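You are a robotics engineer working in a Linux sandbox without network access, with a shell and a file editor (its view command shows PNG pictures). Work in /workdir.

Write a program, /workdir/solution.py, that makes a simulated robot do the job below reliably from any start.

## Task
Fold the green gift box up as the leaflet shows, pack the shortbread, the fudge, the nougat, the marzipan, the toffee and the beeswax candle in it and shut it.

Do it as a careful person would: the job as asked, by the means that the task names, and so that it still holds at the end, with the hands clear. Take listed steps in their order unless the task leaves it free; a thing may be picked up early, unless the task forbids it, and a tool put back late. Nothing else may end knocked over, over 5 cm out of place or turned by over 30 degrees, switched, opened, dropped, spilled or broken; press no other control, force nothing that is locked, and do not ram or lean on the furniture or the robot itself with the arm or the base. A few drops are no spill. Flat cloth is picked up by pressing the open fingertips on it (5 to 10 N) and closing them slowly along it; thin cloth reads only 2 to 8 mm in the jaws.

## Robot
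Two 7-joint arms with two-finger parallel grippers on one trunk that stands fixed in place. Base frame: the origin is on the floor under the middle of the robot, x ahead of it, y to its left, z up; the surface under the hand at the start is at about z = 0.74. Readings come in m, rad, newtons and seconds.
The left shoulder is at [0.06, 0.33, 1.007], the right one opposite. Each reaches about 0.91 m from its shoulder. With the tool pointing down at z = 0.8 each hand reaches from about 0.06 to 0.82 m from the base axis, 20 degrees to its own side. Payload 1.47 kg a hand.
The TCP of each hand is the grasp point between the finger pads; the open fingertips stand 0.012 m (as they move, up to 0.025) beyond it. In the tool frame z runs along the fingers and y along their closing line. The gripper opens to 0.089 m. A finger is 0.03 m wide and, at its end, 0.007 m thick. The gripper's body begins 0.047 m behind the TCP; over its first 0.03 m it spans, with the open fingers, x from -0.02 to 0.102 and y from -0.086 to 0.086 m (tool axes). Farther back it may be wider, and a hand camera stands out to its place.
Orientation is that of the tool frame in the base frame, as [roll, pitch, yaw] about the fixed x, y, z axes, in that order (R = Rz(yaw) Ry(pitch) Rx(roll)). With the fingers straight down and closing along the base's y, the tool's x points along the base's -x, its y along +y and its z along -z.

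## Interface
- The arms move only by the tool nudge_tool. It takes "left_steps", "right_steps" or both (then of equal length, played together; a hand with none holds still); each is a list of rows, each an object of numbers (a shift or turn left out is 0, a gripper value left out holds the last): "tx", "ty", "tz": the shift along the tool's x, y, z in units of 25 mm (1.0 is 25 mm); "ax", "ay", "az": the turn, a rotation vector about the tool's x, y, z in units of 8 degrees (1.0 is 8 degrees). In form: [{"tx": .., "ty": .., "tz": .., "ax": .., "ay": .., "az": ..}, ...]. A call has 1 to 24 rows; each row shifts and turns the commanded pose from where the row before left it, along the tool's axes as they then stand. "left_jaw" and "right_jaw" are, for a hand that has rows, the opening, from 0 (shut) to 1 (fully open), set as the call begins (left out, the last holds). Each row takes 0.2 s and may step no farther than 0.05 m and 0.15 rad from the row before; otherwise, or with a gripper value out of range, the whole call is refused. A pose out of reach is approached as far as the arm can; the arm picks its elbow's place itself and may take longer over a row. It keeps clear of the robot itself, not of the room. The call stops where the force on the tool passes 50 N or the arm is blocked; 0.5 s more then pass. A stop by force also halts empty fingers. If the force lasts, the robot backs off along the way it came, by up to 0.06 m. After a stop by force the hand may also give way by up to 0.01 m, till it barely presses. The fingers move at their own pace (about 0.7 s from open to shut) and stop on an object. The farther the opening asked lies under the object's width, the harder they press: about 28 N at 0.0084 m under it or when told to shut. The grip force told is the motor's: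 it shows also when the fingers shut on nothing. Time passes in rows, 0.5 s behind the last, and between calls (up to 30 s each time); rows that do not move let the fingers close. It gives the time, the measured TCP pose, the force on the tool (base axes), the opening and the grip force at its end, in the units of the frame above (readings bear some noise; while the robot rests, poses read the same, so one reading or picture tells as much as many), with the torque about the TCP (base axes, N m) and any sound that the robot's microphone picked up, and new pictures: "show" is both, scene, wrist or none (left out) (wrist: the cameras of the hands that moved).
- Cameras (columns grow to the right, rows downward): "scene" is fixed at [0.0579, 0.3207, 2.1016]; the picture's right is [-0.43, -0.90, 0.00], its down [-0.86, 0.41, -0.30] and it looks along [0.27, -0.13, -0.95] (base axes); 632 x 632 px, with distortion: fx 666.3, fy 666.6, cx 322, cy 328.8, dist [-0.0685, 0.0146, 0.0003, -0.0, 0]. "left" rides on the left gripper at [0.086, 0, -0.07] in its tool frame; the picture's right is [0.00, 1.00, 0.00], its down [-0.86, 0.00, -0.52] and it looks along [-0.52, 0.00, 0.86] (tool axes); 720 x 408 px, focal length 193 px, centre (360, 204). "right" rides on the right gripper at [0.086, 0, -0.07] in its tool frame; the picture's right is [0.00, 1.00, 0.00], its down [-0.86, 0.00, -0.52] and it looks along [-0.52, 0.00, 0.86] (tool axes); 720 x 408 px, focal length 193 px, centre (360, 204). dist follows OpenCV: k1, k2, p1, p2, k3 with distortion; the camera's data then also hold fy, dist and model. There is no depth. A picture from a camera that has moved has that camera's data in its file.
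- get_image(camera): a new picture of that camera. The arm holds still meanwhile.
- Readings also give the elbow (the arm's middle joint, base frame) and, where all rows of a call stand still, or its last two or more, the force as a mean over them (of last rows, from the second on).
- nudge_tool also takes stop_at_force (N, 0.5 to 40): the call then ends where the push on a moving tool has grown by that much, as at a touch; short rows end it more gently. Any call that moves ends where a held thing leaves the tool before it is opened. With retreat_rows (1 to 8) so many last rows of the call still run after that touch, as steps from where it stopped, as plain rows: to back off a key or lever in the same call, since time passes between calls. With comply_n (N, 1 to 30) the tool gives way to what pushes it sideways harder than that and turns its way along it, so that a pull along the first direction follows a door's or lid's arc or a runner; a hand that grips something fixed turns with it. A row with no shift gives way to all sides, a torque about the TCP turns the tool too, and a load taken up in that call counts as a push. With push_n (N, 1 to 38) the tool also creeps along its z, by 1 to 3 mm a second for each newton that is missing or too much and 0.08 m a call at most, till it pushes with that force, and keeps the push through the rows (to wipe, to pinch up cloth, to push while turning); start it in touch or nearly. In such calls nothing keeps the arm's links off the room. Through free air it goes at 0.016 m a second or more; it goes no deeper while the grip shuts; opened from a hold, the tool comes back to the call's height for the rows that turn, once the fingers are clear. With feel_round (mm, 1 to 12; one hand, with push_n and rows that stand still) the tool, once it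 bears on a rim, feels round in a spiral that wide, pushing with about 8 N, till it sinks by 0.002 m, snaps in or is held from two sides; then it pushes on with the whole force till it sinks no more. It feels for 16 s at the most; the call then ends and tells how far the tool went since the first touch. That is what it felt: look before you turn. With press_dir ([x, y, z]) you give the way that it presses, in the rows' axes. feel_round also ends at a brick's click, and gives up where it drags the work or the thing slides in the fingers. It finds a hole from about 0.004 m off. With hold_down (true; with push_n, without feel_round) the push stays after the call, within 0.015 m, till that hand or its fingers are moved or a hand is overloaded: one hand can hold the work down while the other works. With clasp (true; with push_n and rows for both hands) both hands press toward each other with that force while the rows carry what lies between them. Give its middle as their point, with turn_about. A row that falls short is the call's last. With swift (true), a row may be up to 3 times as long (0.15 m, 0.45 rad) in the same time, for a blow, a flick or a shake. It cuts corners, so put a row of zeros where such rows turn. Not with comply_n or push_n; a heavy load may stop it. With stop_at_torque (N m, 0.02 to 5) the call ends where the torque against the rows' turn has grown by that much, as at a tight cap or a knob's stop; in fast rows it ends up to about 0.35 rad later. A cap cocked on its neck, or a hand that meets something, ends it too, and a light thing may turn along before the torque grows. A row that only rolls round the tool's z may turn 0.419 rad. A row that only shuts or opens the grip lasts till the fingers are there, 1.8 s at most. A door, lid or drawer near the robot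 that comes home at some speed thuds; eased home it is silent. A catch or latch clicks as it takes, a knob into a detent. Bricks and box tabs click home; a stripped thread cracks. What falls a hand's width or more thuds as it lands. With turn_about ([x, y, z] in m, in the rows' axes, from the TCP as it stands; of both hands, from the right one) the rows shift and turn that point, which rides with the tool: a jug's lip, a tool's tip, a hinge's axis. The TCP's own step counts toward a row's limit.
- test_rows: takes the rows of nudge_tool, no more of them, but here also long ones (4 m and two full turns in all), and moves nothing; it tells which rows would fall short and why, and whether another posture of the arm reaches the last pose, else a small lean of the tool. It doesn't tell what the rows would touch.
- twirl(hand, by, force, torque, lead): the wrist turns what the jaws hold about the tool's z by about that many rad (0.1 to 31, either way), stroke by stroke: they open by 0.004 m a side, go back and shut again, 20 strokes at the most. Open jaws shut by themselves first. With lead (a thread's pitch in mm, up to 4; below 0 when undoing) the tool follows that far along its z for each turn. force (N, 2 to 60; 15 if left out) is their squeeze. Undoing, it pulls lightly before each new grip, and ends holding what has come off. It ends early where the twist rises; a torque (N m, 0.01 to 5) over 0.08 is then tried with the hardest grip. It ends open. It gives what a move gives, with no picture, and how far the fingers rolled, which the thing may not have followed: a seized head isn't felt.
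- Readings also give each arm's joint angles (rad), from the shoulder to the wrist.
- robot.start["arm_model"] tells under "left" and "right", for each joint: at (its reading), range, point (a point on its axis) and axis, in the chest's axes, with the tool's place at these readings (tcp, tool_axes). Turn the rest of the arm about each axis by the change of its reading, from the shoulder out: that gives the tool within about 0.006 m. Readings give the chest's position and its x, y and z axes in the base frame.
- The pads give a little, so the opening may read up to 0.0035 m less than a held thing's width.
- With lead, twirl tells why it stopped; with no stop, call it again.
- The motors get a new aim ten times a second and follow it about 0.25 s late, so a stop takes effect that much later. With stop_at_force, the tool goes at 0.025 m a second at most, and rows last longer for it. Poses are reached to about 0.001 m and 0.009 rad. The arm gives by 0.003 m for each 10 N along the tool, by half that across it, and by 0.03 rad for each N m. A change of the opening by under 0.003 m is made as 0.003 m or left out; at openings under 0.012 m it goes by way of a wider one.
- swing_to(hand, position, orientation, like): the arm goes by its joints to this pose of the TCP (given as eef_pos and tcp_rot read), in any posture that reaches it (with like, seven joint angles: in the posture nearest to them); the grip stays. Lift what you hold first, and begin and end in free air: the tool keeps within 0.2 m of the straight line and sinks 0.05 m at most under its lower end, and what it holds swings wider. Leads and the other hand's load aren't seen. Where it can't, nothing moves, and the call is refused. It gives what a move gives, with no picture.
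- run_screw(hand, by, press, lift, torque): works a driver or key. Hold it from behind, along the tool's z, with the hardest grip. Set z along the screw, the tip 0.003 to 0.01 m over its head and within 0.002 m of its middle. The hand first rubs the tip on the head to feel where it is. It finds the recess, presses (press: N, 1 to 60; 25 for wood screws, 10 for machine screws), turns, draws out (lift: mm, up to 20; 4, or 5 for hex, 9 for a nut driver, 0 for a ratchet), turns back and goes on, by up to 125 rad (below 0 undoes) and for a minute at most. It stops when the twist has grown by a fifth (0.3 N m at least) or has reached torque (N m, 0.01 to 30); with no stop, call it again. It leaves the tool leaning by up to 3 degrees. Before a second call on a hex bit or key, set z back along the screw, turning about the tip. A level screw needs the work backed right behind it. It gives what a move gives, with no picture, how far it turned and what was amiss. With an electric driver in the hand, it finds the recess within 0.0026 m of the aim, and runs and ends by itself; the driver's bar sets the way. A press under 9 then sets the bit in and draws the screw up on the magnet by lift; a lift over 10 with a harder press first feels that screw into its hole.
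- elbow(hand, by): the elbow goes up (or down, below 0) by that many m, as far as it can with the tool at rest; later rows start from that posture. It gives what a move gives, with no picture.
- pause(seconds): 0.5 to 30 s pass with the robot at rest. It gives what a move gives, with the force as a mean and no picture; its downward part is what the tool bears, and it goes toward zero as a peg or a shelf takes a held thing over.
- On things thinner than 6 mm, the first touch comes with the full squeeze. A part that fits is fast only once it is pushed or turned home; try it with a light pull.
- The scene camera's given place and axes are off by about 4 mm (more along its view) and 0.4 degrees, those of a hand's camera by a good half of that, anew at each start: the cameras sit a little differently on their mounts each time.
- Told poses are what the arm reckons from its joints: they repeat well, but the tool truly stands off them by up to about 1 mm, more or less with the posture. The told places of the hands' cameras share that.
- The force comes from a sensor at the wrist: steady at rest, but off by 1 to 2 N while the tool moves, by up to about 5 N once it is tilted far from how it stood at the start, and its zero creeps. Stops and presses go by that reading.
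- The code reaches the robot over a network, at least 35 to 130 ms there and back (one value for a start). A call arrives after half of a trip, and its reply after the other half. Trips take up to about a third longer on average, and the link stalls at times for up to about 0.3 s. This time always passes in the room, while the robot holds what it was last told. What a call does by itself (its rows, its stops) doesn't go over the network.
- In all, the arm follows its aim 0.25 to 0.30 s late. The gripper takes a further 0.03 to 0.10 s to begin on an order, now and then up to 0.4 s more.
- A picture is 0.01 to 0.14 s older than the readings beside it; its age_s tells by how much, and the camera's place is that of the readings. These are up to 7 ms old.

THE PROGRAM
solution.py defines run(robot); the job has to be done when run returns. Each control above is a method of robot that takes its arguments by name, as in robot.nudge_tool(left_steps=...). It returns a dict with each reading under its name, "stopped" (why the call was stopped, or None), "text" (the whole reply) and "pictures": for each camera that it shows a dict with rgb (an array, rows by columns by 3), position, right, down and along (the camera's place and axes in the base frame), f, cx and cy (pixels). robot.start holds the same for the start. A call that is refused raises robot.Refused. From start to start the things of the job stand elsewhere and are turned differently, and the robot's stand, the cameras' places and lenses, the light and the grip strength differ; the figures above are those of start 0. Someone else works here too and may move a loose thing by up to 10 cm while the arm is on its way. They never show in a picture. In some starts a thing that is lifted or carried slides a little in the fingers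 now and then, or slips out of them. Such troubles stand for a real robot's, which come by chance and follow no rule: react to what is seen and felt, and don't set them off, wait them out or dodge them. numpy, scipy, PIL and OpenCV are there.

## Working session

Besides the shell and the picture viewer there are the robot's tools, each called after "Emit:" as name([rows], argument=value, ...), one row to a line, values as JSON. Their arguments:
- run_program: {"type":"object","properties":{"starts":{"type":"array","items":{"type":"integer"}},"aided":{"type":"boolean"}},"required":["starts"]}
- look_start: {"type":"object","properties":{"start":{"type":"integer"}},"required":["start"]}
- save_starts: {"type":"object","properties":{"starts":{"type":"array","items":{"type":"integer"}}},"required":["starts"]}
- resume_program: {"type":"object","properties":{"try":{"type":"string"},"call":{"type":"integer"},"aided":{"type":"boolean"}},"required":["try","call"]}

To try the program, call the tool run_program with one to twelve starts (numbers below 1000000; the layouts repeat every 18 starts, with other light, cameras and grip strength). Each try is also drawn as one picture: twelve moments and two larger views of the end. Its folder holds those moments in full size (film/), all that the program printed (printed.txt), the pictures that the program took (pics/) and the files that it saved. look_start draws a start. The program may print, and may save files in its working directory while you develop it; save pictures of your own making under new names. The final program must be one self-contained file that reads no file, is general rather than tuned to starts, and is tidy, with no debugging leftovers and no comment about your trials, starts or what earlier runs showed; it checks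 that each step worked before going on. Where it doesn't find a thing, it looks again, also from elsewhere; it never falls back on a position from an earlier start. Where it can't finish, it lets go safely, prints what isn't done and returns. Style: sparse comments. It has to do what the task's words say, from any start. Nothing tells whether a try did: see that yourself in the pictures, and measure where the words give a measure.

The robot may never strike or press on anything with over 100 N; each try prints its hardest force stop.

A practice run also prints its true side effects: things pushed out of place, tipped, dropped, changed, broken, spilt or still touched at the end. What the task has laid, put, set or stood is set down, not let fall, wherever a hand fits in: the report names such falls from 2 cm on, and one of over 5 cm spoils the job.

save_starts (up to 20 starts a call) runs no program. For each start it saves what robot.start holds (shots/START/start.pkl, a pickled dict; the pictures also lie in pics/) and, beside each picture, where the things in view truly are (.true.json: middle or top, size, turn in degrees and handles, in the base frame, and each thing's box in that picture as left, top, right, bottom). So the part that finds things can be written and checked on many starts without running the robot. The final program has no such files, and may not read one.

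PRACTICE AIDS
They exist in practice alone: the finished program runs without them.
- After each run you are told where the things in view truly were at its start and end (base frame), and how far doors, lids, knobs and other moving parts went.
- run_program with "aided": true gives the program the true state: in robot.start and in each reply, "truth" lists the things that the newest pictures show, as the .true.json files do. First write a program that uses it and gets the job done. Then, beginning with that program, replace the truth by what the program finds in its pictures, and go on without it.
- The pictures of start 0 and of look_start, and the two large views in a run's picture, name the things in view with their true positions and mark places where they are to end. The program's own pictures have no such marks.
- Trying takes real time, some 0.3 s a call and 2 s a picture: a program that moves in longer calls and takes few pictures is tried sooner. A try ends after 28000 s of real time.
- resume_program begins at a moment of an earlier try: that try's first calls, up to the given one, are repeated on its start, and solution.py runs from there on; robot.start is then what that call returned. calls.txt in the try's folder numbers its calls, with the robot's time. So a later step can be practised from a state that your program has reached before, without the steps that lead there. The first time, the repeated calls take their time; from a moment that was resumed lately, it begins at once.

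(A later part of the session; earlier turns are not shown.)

```bash
cd /workdir && grep -l click runs/*/log.txt; for r in 024_start3 024_start5; do echo == $r; tail -22 runs/$r/log.txt | cut -c1-170; done; for r in 025 026 027 028 029 030 031; do echo == $r; cut -c1-150 runs/${r}_start3/log.txt | sed 's/\(ls\|rs\|rbe\|lbe\)=[0-9]* \?//g' | head -24; done
```

```text
runs/028_start3/log.txt
== 024_start3
#77 over t=162.8 r p=[   0.7 -111.8   21.8] F=[-0.1 -3.9  1.6]  iw=126 wt=17 fw=4 rbe=85 lbe=81 rfe=79 lfe=80
#79 rel t=166.2 r p=[  -0.2 -151.1   73.5] F=[-0.2 -0.3 -0.2]  iw=66 rbe=85 lbe=81 wt=6 fw=1 rs=80 ls=78
arrange right score 1.00 cost 0.00 0.00 moves 1 hold (0.0, 0.05) 90.0 [-25.   0.   0.]
#82 pinch t=170.3 r p=[  -0.1 -136.5   24.9] F=[-0.4 -4.3  0.4]  iw=68 wt=6 fw=1 rbe=85 lbe=81 rfe=79 lfe=80
#83 raise 40 t=172.2 r p=[  -0.3 -122.5   57.2] F=[-0.4 -4.2 -2.9]  iw=40 wt=5 fw=37 rbe=85 lbe=81 rfe=79 lfe=80
#84 raise 70 t=173.6 r p=[ -0.1 -98.4  74.3] F=[-0.8 -4.8  0.7]  iw=18 wt=3 fw=67 rbe=85 lbe=81 rfe=84 lfe=83
#85 raise 91 t=175.1 r p=[ -0.2 -77.1  78.2] F=[-1.2 -4.2  2.5]  wt=3 fw=88 rbe=85 lbe=81 rfe=89 lfe=89
#87 released t=180.1 r p=[   0.2 -104.7  115. ] F=[-0.1 -0.2 -0.2]  iw=29 rbe=85 lbe=81 wt=6 rs=80 ls=78 fw=46
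box moved [0. 0. 0.] 7.0 0 [0.388, 0.117, 0.741]
#88 behind t=181.5 r p=[   0.  -144.8   75.4] F=[-0.1 -0.6  0. ]  iw=29 rbe=85 lbe=81 wt=6 fw=46 rs=80 ls=78
#89 roll (64, 5, 45) t=183.7 r p=[ -0.2 -91.7  88. ] F=[ 0.5 -1.   0.7]  iw=42 wt=7 rbe=85 lbe=81 fw=62 rs=80 ls=78
#90 roll (77, 6, 62) t=185.2 r p=[  0.  -62.   82.4] F=[ 0.6 -1.3  1. ]  iw=54 wt=9 rbe=85 fw=76 lbe=81 rfe=86 lfe=86
#91 roll (84, 9, 98) t=186.8 r p=[  0.1 -43.2  58.5] F=[ 0.1 -1.2  3.1]  iw=82 wt=12 fw=84 rbe=85 lbe=81 rfe=88 lfe=89
#92 roll (85, 12, 118) t=187.8 r p=[ -0.  -41.1  48.5] F=[-0.4  0.9  5.9]  wt=13 iw=94 fw=87 rbe=85 lbe=81 rfe=89 lfe=91
#93 roll (85, 20, 138) t=188.9 r p=[  0.  -43.3  37.9] F=[0.7 5.2 4.3]  wt=13 iw=110 fw=89 rfe=89 rbe=85 lfe=89 lbe=81
#94 w 0.03 0.0307 1.5 t=190.1 r p=[ -0.1 -64.3  32.6] F=[-1.7  1.2  9. ]  wt=18 iw=115 fw=90 rfe=90 lfe=90 rbe=85 lbe=81
#95 w 0.021 0.0256 13.3 t=191.9 r p=[  0.2 -65.4  30.2] F=[-3.   0.6 12.2]  wt=22 iw=119 fw=90 rfe=90 lfe=90 rbe=85 lbe=81
#96 w 0.013 0.0192 22.1 t=193.7 r p=[  0.3 -68.2  27.9] F=[-2.8  0.1 12.6]  wt=29 iw=125 fw=90 rfe=90 lfe=90 rbe=85 lbe=81
#97 w 0 0.0157 23.6 t=194.9 r p=[  0.4 -70.2  26.5] F=[-2.8 -1.6 11.5]  wt=38 iw=125 fw=90 rfe=90 lfe=90 rbe=85 lbe=81
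#98 open t=197.0 r p=[  0.6 -69.5  26.9] F=[-0.7  1.6  2.3]  wt=28 iw=111 fw=87 rfe=89 lfe=89 rbe=85 lbe=81
#99 up t=198.8 r p=[  0.2 -72.3 100. ] F=[ 0.2 -0.6  0.1]  iw=69 rbe=85 lbe=81 wt=17 fw=51 rs=87 ls=87
box moved [0. 0. 0.] 7.0 0 [0.388, 0.117, 0.741]
== 024_start5
#89 rel t=184.2 r p=[   0.3 -151.9   71.1] F=[ 0.2 -0.4 -0.5]  iw=65 lbe=85 rbe=81 wt=7 fw=1 ls=78 rs=79
arrange right score 1.00 cost 0.00 0.00 moves 1 hold (0.0, 0.05) 90.0 [-25.   0.   0.]
resync [ 0.4 -1.  -3. ] [ 0.004  0.006 -0.004]
#93 pinch t=189.1 r p=[   0.1 -136.3   25.5] F=[ 0.4 -2.7  0. ]  iw=67 wt=7 fw=2 lbe=85 rbe=81 lfe=80 rfe=81
#94 raise 40 t=190.9 r p=[  -0.8 -123.1   56.4] F=[ 1.2 -3.6 -1.9]  iw=41 wt=6 fw=36 lbe=85 rbe=81 lfe=80 rfe=81
#95 raise 70 t=192.3 r p=[ -0.8 -99.3  74.2] F=[-0.5 -3.8 -0.9]  iw=19 wt=4 fw=65 lbe=85 rbe=81 lfe=83 rfe=83
#96 raise 91 t=193.8 r p=[ -0.6 -77.8  79. ] F=[-3.6 -3.5  3.5]  iw=1 wt=3 fw=87 lbe=85 rbe=81 lfe=89 rfe=89
#98 released t=199.7 r p=[  -0.1 -104.7  114.6] F=[-0.2  0.1 -0.2]  iw=30 lbe=85 rbe=81 wt=7 ls=78 rs=79 fw=47
box moved [0. 0. 0.] 31.0 0 [0.554, 0.206, 0.741]
#99 behind t=201.2 r p=[   0.1 -144.9   76. ] F=[-0.1  0.2  0.1]  iw=30 lbe=85 rbe=81 wt=7 ls=78 fw=47 rs=79
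#100 roll (64, 5, 45) t=203.5 r p=[ -0.3 -91.6  87.8] F=[-0.5 -0.4 -0.1]  iw=40 wt=7 lbe=85 rbe=81 fw=62 ls=78 rs=79
#101 roll (77, 6, 62) t=204.9 r p=[ -0.2 -62.3  82.1] F=[-0.4 -0.8  0.2]  iw=53 wt=9 lbe=85 fw=76 rbe=81 lfe=86 rfe=86
#102 roll (84, 9, 98) t=206.5 r p=[  0.2 -43.4  57.7] F=[ 0.5 -0.4  2.7]  iw=82 wt=13 fw=83 lbe=85 rbe=81 lfe=89 rfe=88
#103 roll (85, 12, 118) t=207.6 r p=[  0.2 -40.2  51.8] F=[-1.7  2.1  9.6]  iw=88 wt=13 fw=85 lbe=85 rbe=81 rfe=90 lfe=90
#104 roll (85, 20, 138) t=208.6 r p=[  0.1 -44.7  36.1] F=[-0.5  2.9  3.8]  wt=15 iw=112 fw=88 rfe=89 lbe=85 lfe=89 rbe=81
#105 w 0.03 0.03 1.1 t=209.8 r p=[  0.3 -65.2  30.4] F=[-0.2  1.9  5.5]  wt=18 iw=120 fw=90 rfe=90 lfe=90 lbe=85 rbe=81
#106 w 0.021 0.0236 10.7 t=211.6 r p=[  0.2 -65.9  28.4] F=[-0.9  3.   6.8]  wt=21 iw=124 fw=90 rfe=90 lfe=90 lbe=85 rbe=81
#107 w 0.013 0.0179 14.3 t=213.3 r p=[  0.4 -68.4  26.9] F=[-2.5  2.4  8.1]  wt=32 iw=125 fw=90 rfe=90 lfe=90 lbe=85 rbe=81
#108 w 0 0.0137 23.2 t=214.6 r p=[  0.5 -70.4  25. ] F=[-2.3  1.3  6.4]  wt=43 iw=125 fw=90 rfe=90 lfe=90 lbe=85 rbe=81
#109 open t=216.4 r p=[  1.2 -70.2  25.7] F=[1.2 1.6 2. ]  wt=32 iw=110 fw=87 rfe=89 lfe=89 lbe=85 rbe=81
#110 up t=217.6 r p=[ -0.1 -72.7  99.9] F=[-0.1  0.4  0.2]  iw=72 lbe=85 rbe=81 wt=21 fw=52 ls=87 rs=87
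box moved [0. 0. 0.] 31.0 0 [0.554, 0.206, 0.741]
== 025
(array([ 0., -0.,  0.]), np.float64(7.016709298534876e-15))
#1 loosen w 0.02 0.0208 1.3 t=196.5 r p=[  0.2 -68.   23.7] F=[0.3 2.2 1.8]  wt=33 iw=122 fw=90 rfe=90 lfe=90 
#2 low w 0.02 0.0205 1.3 t=198.4 r p=[  1.  -67.7  11.6] F=[0.8 2.1 4. ]  iw=124 fw=90 wt=38 rfe=90 lfe=90 
#3 pinch w 0 0.0093 24.3 t=200.2 r p=[  1.  -73.4   8.8] F=[0.5 0.2 2. ]  iw=122 fw=91 wt=57 rfe=90 lfe=90 
#4 drag w 0 0.0093 24.2 t=201.4 r p=[  0.9 -73.4   8.7] F=[-2.8 -2.7 13.6]  iw=121 fw=91 wt=59 rfe=90 lfe=90 
== 026
(array([ 0., -0.,  0.]), np.float64(7.016709298534876e-15))
#1 loosen w 0.02 0.0205 1.7 t=196.4 r p=[ -0.1 -67.8  23.1] F=[-0.4  2.4  1.1]  wt=33 iw=123 fw=90 rfe=90 lfe=90 
#2 low w 0.02 0.0208 3.0 t=198.7 r p=[-47.1 -67.6  14.7] F=[3.3 2.  3.9]  lfe=90 iw=125 wt=37 fw=90 
#3 pinch w 0 0.0096 24.8 t=199.9 r p=[-47.8 -73.1  12.6] F=[2.1 0.6 2.6]  lfe=90 iw=124 fw=91 wt=54 
#4 pinch w 0.0125 0.0134 2.9 t=201.6 r p=[-49.6 -71.1  11.9] F=[ 1.9  3.6 -0.7]  lfe=90 iw=122 fw=90 wt=51 
press 0.7466518120787448 (55, 25, 0)
#8 press 0.004 0.0141 t=207.1 l p=[ 79.9 -73.6  54.3] F=[-0.  -0.2  0.5]  iw=121 fw=90 wt=52 
#9 press 0 0.0141 t=208.1 l p=[ 80.  -74.   53.9] F=[-2.6  1.6  7.9]  iw=121 fw=90 wt=52 
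#10 press -0.004 0.0134 t=209.2 l p=[ 80.2 -74.   53.7] F=[-4.   2.  13.4]  iw=121 fw=90 wt=52 
#11 press -0.007 0.0134 t=210.0 l p=[ 80.5 -74.6  53.6] F=[-5.9  2.6 19.2]  iw=120 fw=90 wt=53 bw=-1
#12 press -0.01 0.0131 t=210.8 l p=[ 80.9 -74.8  53.5] F=[-7.8  3.5 24.8]  iw=118 fw=90 wt=56 bw=-1
#13 loosen w 0.016 0.0166 1.9 t=212.1 r p=[-50.1 -73.9  12.1] F=[ 1.5 -0.4  0.3]  iw=110 fw=89 wt=60 
#13 L t=212.1 l p=[ 81.2 -75.1  53.2] F=[-7.   2.5 23.9]  iw=110 fw=89 wt=60 
#14 pinch w 0 0.0093 28.0 t=213.7 r p=[-49.6 -74.3  11.7] F=[-0.1 -1.9  2.1]  iw=114 fw=90 wt=66 
#14 L t=213.7 l p=[ 81.8 -74.1  52.4] F=[-6.2  4.3 23.1]  iw=114 fw=90 wt=66 
#15 L up t=214.8 l p=[ 72.2 -84.6  97. ] F=[ 0.2  0.2 -0.1]  iw=114 fw=90 wt=66 
#17 up t=217.4 r p=[-49.9 -74.3  90.7] F=[-1.  -1.1 -0.3]  iw=95 fw=85 wt=42 bw=1
box moved [ -8.3 -18.1   0. ] 6.0 17 [0.382, 0.098, 0.799]
== 027
#1 round t=160.7 r p=[   0.3 -137.5   23.1] F=[ 0.1  0.5 -0.2]  iw=26 wt=4 rfe=79 lfe=80 
#2 pinch 0.0032 t=162.8 r p=[   0.5 -137.3   23.2] F=[ 1.1  2.7 -0.5]  iw=47 wt=13 fw=6 rfe=79 lfe=80 
#3 raise 40 t=165.0 r p=[  -0.6 -121.1   54.8] F=[-1.4  1.4 -5.3]  iw=30 wt=9 fw=40 rfe=79 lfe=80
#4 raise 70 t=166.8 r p=[  0.  -95.6  71.6] F=[-0.6 -1.9 -5.3]  iw=16 wt=4 bw=1 fw=69 rfe=84 lfe=84
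#5 raise 90 t=168.3 r p=[  0.3 -76.   74.2] F=[-0.7 -4.2 -5.6]  iw=7 wt=2 bw=1 fw=88 rfe=89 lfe=89
#7 released t=172.7 r p=[   0.1 -104.7  114. ] F=[-0.2  0.  -0.4]  iw=24 wt=6 fw=46
box moved [0. 0. 0.] 7.0 0 [0.388, 0.117, 0.741]
#8 behind t=174.2 r p=[   0.4 -149.4   65.3] F=[-0.4 -0.1  0.2]  iw=24 wt=6 fw=46 
#9 roll (64, 6, 36, 0.028) t=176.2 r p=[  0.  -98.6  78. ] F=[-0.9 -1.1  0. ]  iw=26 wt=7 fw=70 rfe=85
#10 roll (79, 9, 52, 0.028) t=177.6 r p=[  0.  -70.2  78.2] F=[ 0.3 -1.4  0.2]  iw=31 wt=8 fw=86 rfe=89 lfe=89
#11 roll (85, 25, 78, 0.029) t=178.9 r p=[  0.3 -49.8  67.2] F=[-1.  -1.   3.1]  iw=46 wt=14 fw=91 rfe=93 lfe=93
#12 roll (87, 48, 100, 0.031) t=180.1 r p=[  0.3 -39.1  55.5] F=[-1.2  1.1  5.9]  iw=59 wt=18 fw=88 rfe=90 lfe=90
#13 roll (88, 70, 122, 0.033) t=181.8 r p=[  1.5 -38.7  42.6] F=[ 0.3 -0.2  7.4]  iw=71 wt=17 fw=88 rfe=90 lfe=90
#14 roll (88, 85, 140, 0.035) t=182.8 r p=[  1.6 -39.8  33.1] F=[-0.   2.9  8.8]  iw=80 wt=16 fw=88 rfe=89 lfe=89 
#15 w 0.03 0.0355 9.5 t=184.0 r p=[  2.6 -67.7  24.5] F=[-3.  -9.4 16.1]  wt=11 iw=70 fw=91 rfe=93 lfe=93 
#16 w 0.021 0.0333 15.1 t=185.8 r p=[  3.3 -69.5  21.1] F=[-2.9 -8.5 18. ]  wt=12 iw=77 fw=91 rfe=92 lfe=92 
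#17 w 0.014 0.032 11.4 t=187.0 r p=[  3.5 -70.8  17.6] F=[-1.9 -6.3 16.5]  wt=12 fw=89 iw=84 rfe=90 lfe=90 
#18 w 0 0.032 11.1 t=188.3 r p=[  3.4 -71.4  16.5] F=[-1.4 -4.  14.9]  wt=12 fw=89 iw=86 rfe=89 lfe=89 
   stopped: stopped in row 1 (right hand): the held thing left the tool; the commanded pose is now the measured one
#19 open t=190.3 r p=[  4.  -69.6  23.3] F=[-0.8 -1.9  5.3]  wt=12 iw=73 fw=91 rfe=92 lfe=92 
   stopped: stopped in row 2 (left hand): the force on the tool passed its limit at 50 N (the readings are from after the stop); the commanded pose is
#20 up t=191.5 r p=[  4.1 -68.9  83.1] F=[-0.3 -0.5  2. ]  iw=47 wt=6 fw=46 rfe=79 lfe=81
box moved [1.1 0.9 0. ] 7.0 0 [0.389, 0.118, 0.741]
== 028
(array([ 0., -0.,  0.]), np.float64(7.016709298534876e-15))
#1 loosen w 0.02 0.0208 1.1 t=196.4 r p=[  0.2 -67.8  23.6] F=[0.4 2.2 1.8]  wt=33 iw=122 fw=90 rfe=90 lfe=90 
#2 low w 0.02 0.0211 2.1 t=198.7 r p=[-48.4 -67.5  14.2] F=[2.5 3.  2.6]  lfe=90 iw=126 fw=90 wt=36 
#3 pinch w 0 0.0096 27.5 t=199.9 r p=[-48.8 -73.2  12.6] F=[ 1.3 -0.2  3.2]  lfe=90 iw=124 fw=91 wt=55 
#4 pinch w 0.0125 0.0128 1.8 t=201.4 r p=[-49.7 -71.6  12.4] F=[1.7 2.5 1.3]  lfe=90 iw=120 fw=90 wt=54 
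press 0.8341442329336379 (10, 25, -60)
#8 press 0.004 0.0134 t=210.5 l p=[ 80.2 -72.5  54.5] F=[0.1 0.2 0.2]  iw=120 fw=90 wt=53 rfe=90 
#9 press -0.003 0.0131 t=211.8 l p=[ 80.4 -71.7  52.1] F=[-1.5  1.9  9.5]  iw=120 fw=90 rfe=90 wt=53 
#10 press -0.008 0.0131 t=212.8 l p=[ 80.6 -71.7  51.8] F=[-4.8  1.8 17.5]  iw=120 fw=90 rfe=90 wt=54 
#11 press -0.012 0.0128 t=213.8 l p=[ 80.5 -71.3  50.4] F=[-5.6  0.4 22.6]  iw=106 rfe=90 fw=90 wt=70 
#12 press -0.015 0.0128 t=214.9 l p=[ 80.6 -71.5  50.3] F=[-7.8  1.4 28.7]  iw=106 rfe=90 fw=90 wt=70 
#13 press -0.017 0.0128 t=215.7 l p=[ 80.7 -71.5  50.2] F=[-8.8  0.3 32.2]  iw=106 rfe=90 fw=90 wt=70 
#14 loosen w 0.016 0.0157 0.0 t=217.0 r p=[-50.7 -72.5  12. ] F=[-0.4 -0.7  0.2]  rfe=90 iw=105 fw=90 wt=70 
#14 L t=217.0 l p=[ 80.8 -71.5  50.2] F=[-8.6  0.4 31.9]  rfe=90 iw=105 fw=90 wt=70 
#15 pinch w 0 0.0096 28.2 t=218.2 r p=[-50.1 -74.1  12. ] F=[-0.3 -1.6  3.6]  rfe=90 iw=108 fw=90 wt=72 
#15 L t=218.2 l p=[ 81.1 -71.1  50.1] F=[-7.8  1.  31.5]  rfe=90 iw=108 fw=90 wt=72 
   | heard: click, click
#16 loosen w 0.016 0.0163 0.0 t=219.5 r p=[-50.5 -72.2  12.4] F=[-0.6 -0.4  0.4]  rfe=90 iw=95 fw=90 wt=85 
#16 L t=219.5 l p=[ 81.6 -70.1  48.6] F=[-7.1  1.1 28.8]  rfe=90 iw=95 fw=90 wt=85 
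#17 pinch w 0 0.0096 28.0 t=220.7 r p=[-50.  -74.4  12. ] F=[-2.1 -2.4  4.6]  rfe=90 iw=94 fw=90 wt=87 
#17 L t=220.7 l p=[ 82.1 -70.3  48.4] F=[-6.1  0.3 28. ]  rfe=90 iw=94 fw=90 wt=87 
#18 loosen w 0.016 0.0163 0.1 t=221.9 r p=[-50.3 -72.4  12.2] F=[-0.4 -0.7  0.3]  rfe=90 iw=91 fw=90 wt=89 
#18 L t=221.9 l p=[ 82.1 -69.9  48.1] F=[-5.8  0.8 27.7]  rfe=90 iw=91 fw=90 wt=89 
#19 pinch w 0 0.0096 28.2 t=223.2 r p=[-50.1 -74.4  11.9] F=[-1.2 -0.5  1. ]  rfe=90 iw=90 fw=90 wt=90 
== 029
#1 up t=228.3 r p=[-51.3 -73.8 101.2] F=[-0.3 -0.7  0.2]  rfe=90 wt=89 iw=90 fw=89 
box moved [0. 0. 0.] 7.0 0 [0.389, 0.116, 0.742]
#4 hold t=235.8 l p=[  0.5 111.7   2.2] F=[-0.4 -0.1 34. ]  wt=89 iw=90 fw=89 
#7 touch t=242.1 r p=[ -1.1 -77.8  34. ] F=[-0.2 -3.5  1. ]  wt=89 fw=90 iw=90 rfe=90 
#8 tip 15 t=243.7 r p=[ -0.9 -63.9  72.3] F=[-0.9 -4.7  0.9]  wt=89 bw=15 fw=90 iw=90 rfe=90
#9 tip 40 t=245.4 r p=[ -0.5 -21.1 127.8] F=[-0.3 -2.4  0.8]  bw=38 fw=90 wt=78 iw=101 rfe=90 lid=1
#10 tip 65 t=247.0 r p=[ -0.4  41.1 157.2] F=[-0.1 -1.7  1.9]  fw=90 bw=63 iw=101 wt=78 rfe=90 lid=1
#11 tip 93 t=248.7 r p=[ -0.  117.  165.9] F=[-3.9 -6.  12.4]  fw=90 bw=90 iw=101 wt=78 rfe=90 lid=1
#13 rel t=254.5 r p=[  0.3 -24.1 198.9] F=[ 0.   0.1 -0.3]  bw=38 lid=1 wt=78 fw=90 rfe=90 
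== 030
[0.389 0.116 0.74 ]
== 031
[0.389 0.116 0.74 ]
arrange left score 1.00 cost 0.00 0.15 moves 2 hold (-0.03, 0.16) -90.0 [25. -0.  0.]
#5 hold t=266.2 r p=[-28.9 161.5   2.2] F=[ 0.8  0.2 30.7]  bw=38 
#7 in t=268.8 l p=[130.8 199.2   0.5] F=[3.6 0.8 0. ]  bw=38 
#8 in t=270.1 l p=[129.3 199.5   4.1] F=[13.1  1.1 -0.5]  rlw=6 bw=38 
#9 a42 t=271.7 l p=[118.3 199.7  26.2] F=[12.3  1.1  4.9]  rlw=41 bw=38 
#10 a72 t=272.9 l p=[103.  199.8  37.2] F=[ 9.1  2.4 12.5]  rlw=69 bw=38 
#11 off t=274.7 l p=[135.7 200.4  52. ] F=[-0.3  0.3 -0.1]  rlw=33 bw=38 
#13 over t=278.8 l p=[ 82.  199.9  20.9] F=[ 3.1 -0.2  4.4]  rlw=123 bw=38 
#14 squash t=281.7 l p=[ 59.8 200.3   9.5] F=[ 1.1 -0.6  2.9]  rlw=168 bw=38 
#16 rel t=287.0 l p=[112.1 200.6  68.5] F=[-0.1  0.4  0.3]  bw=38 rlw=94 
box moved [-1.   0.1  0. ] 7.0 38 [0.387, 0.132, 0.789]
arrange right score 0.25 cost 0.42 0.15 moves 2 hold (0.03, 0.2) 90.0 [-25.   0.   0.]
#22 hold t=304.9 l p=[ 30.5 200.7   2.2] F=[ 0.1 -0.  32.9]  rlw=94 bw=38 
#24 in t=307.7 r p=[-131.8  201.5    0.4] F=[-3.1 -0.8  0.2]  rlw=94 bw=38 
#25 in t=309.0 r p=[-130.7  201.8    0.1] F=[-11.7  -2.5  -0.1]  llw=1 rlw=94 bw=38 
   GAP 0.013
#26 a42 t=311.1 r p=[-122.1  201.8   23.5] F=[-14.3  -2.3   4.8]  llw=37 rlw=94 bw=38 
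   GAP 0.004
#27 a72 t=312.4 r p=[-102.5  201.9   37.9] F=[-9.3 -4.1 14.3]  llw=73 rlw=94 bw=38 
#28 off t=314.1 r p=[-136.9  199.2   51.7] F=[ 0.1 -0.2 -0.2]  rlw=94 llw=34 bw=38 
#30 over t=318.2 r p=[-82.1 216.2  27.2] F=[-3.5  0.2  3.1]  llw=125 rlw=94 bw=38 
   GAP 0.014
#31 squash t=321.1 r p=[-60.9 199.2   8.9] F=[-1.4  0.1  2.8]  llw=168 rlw=94 bw=38 
```

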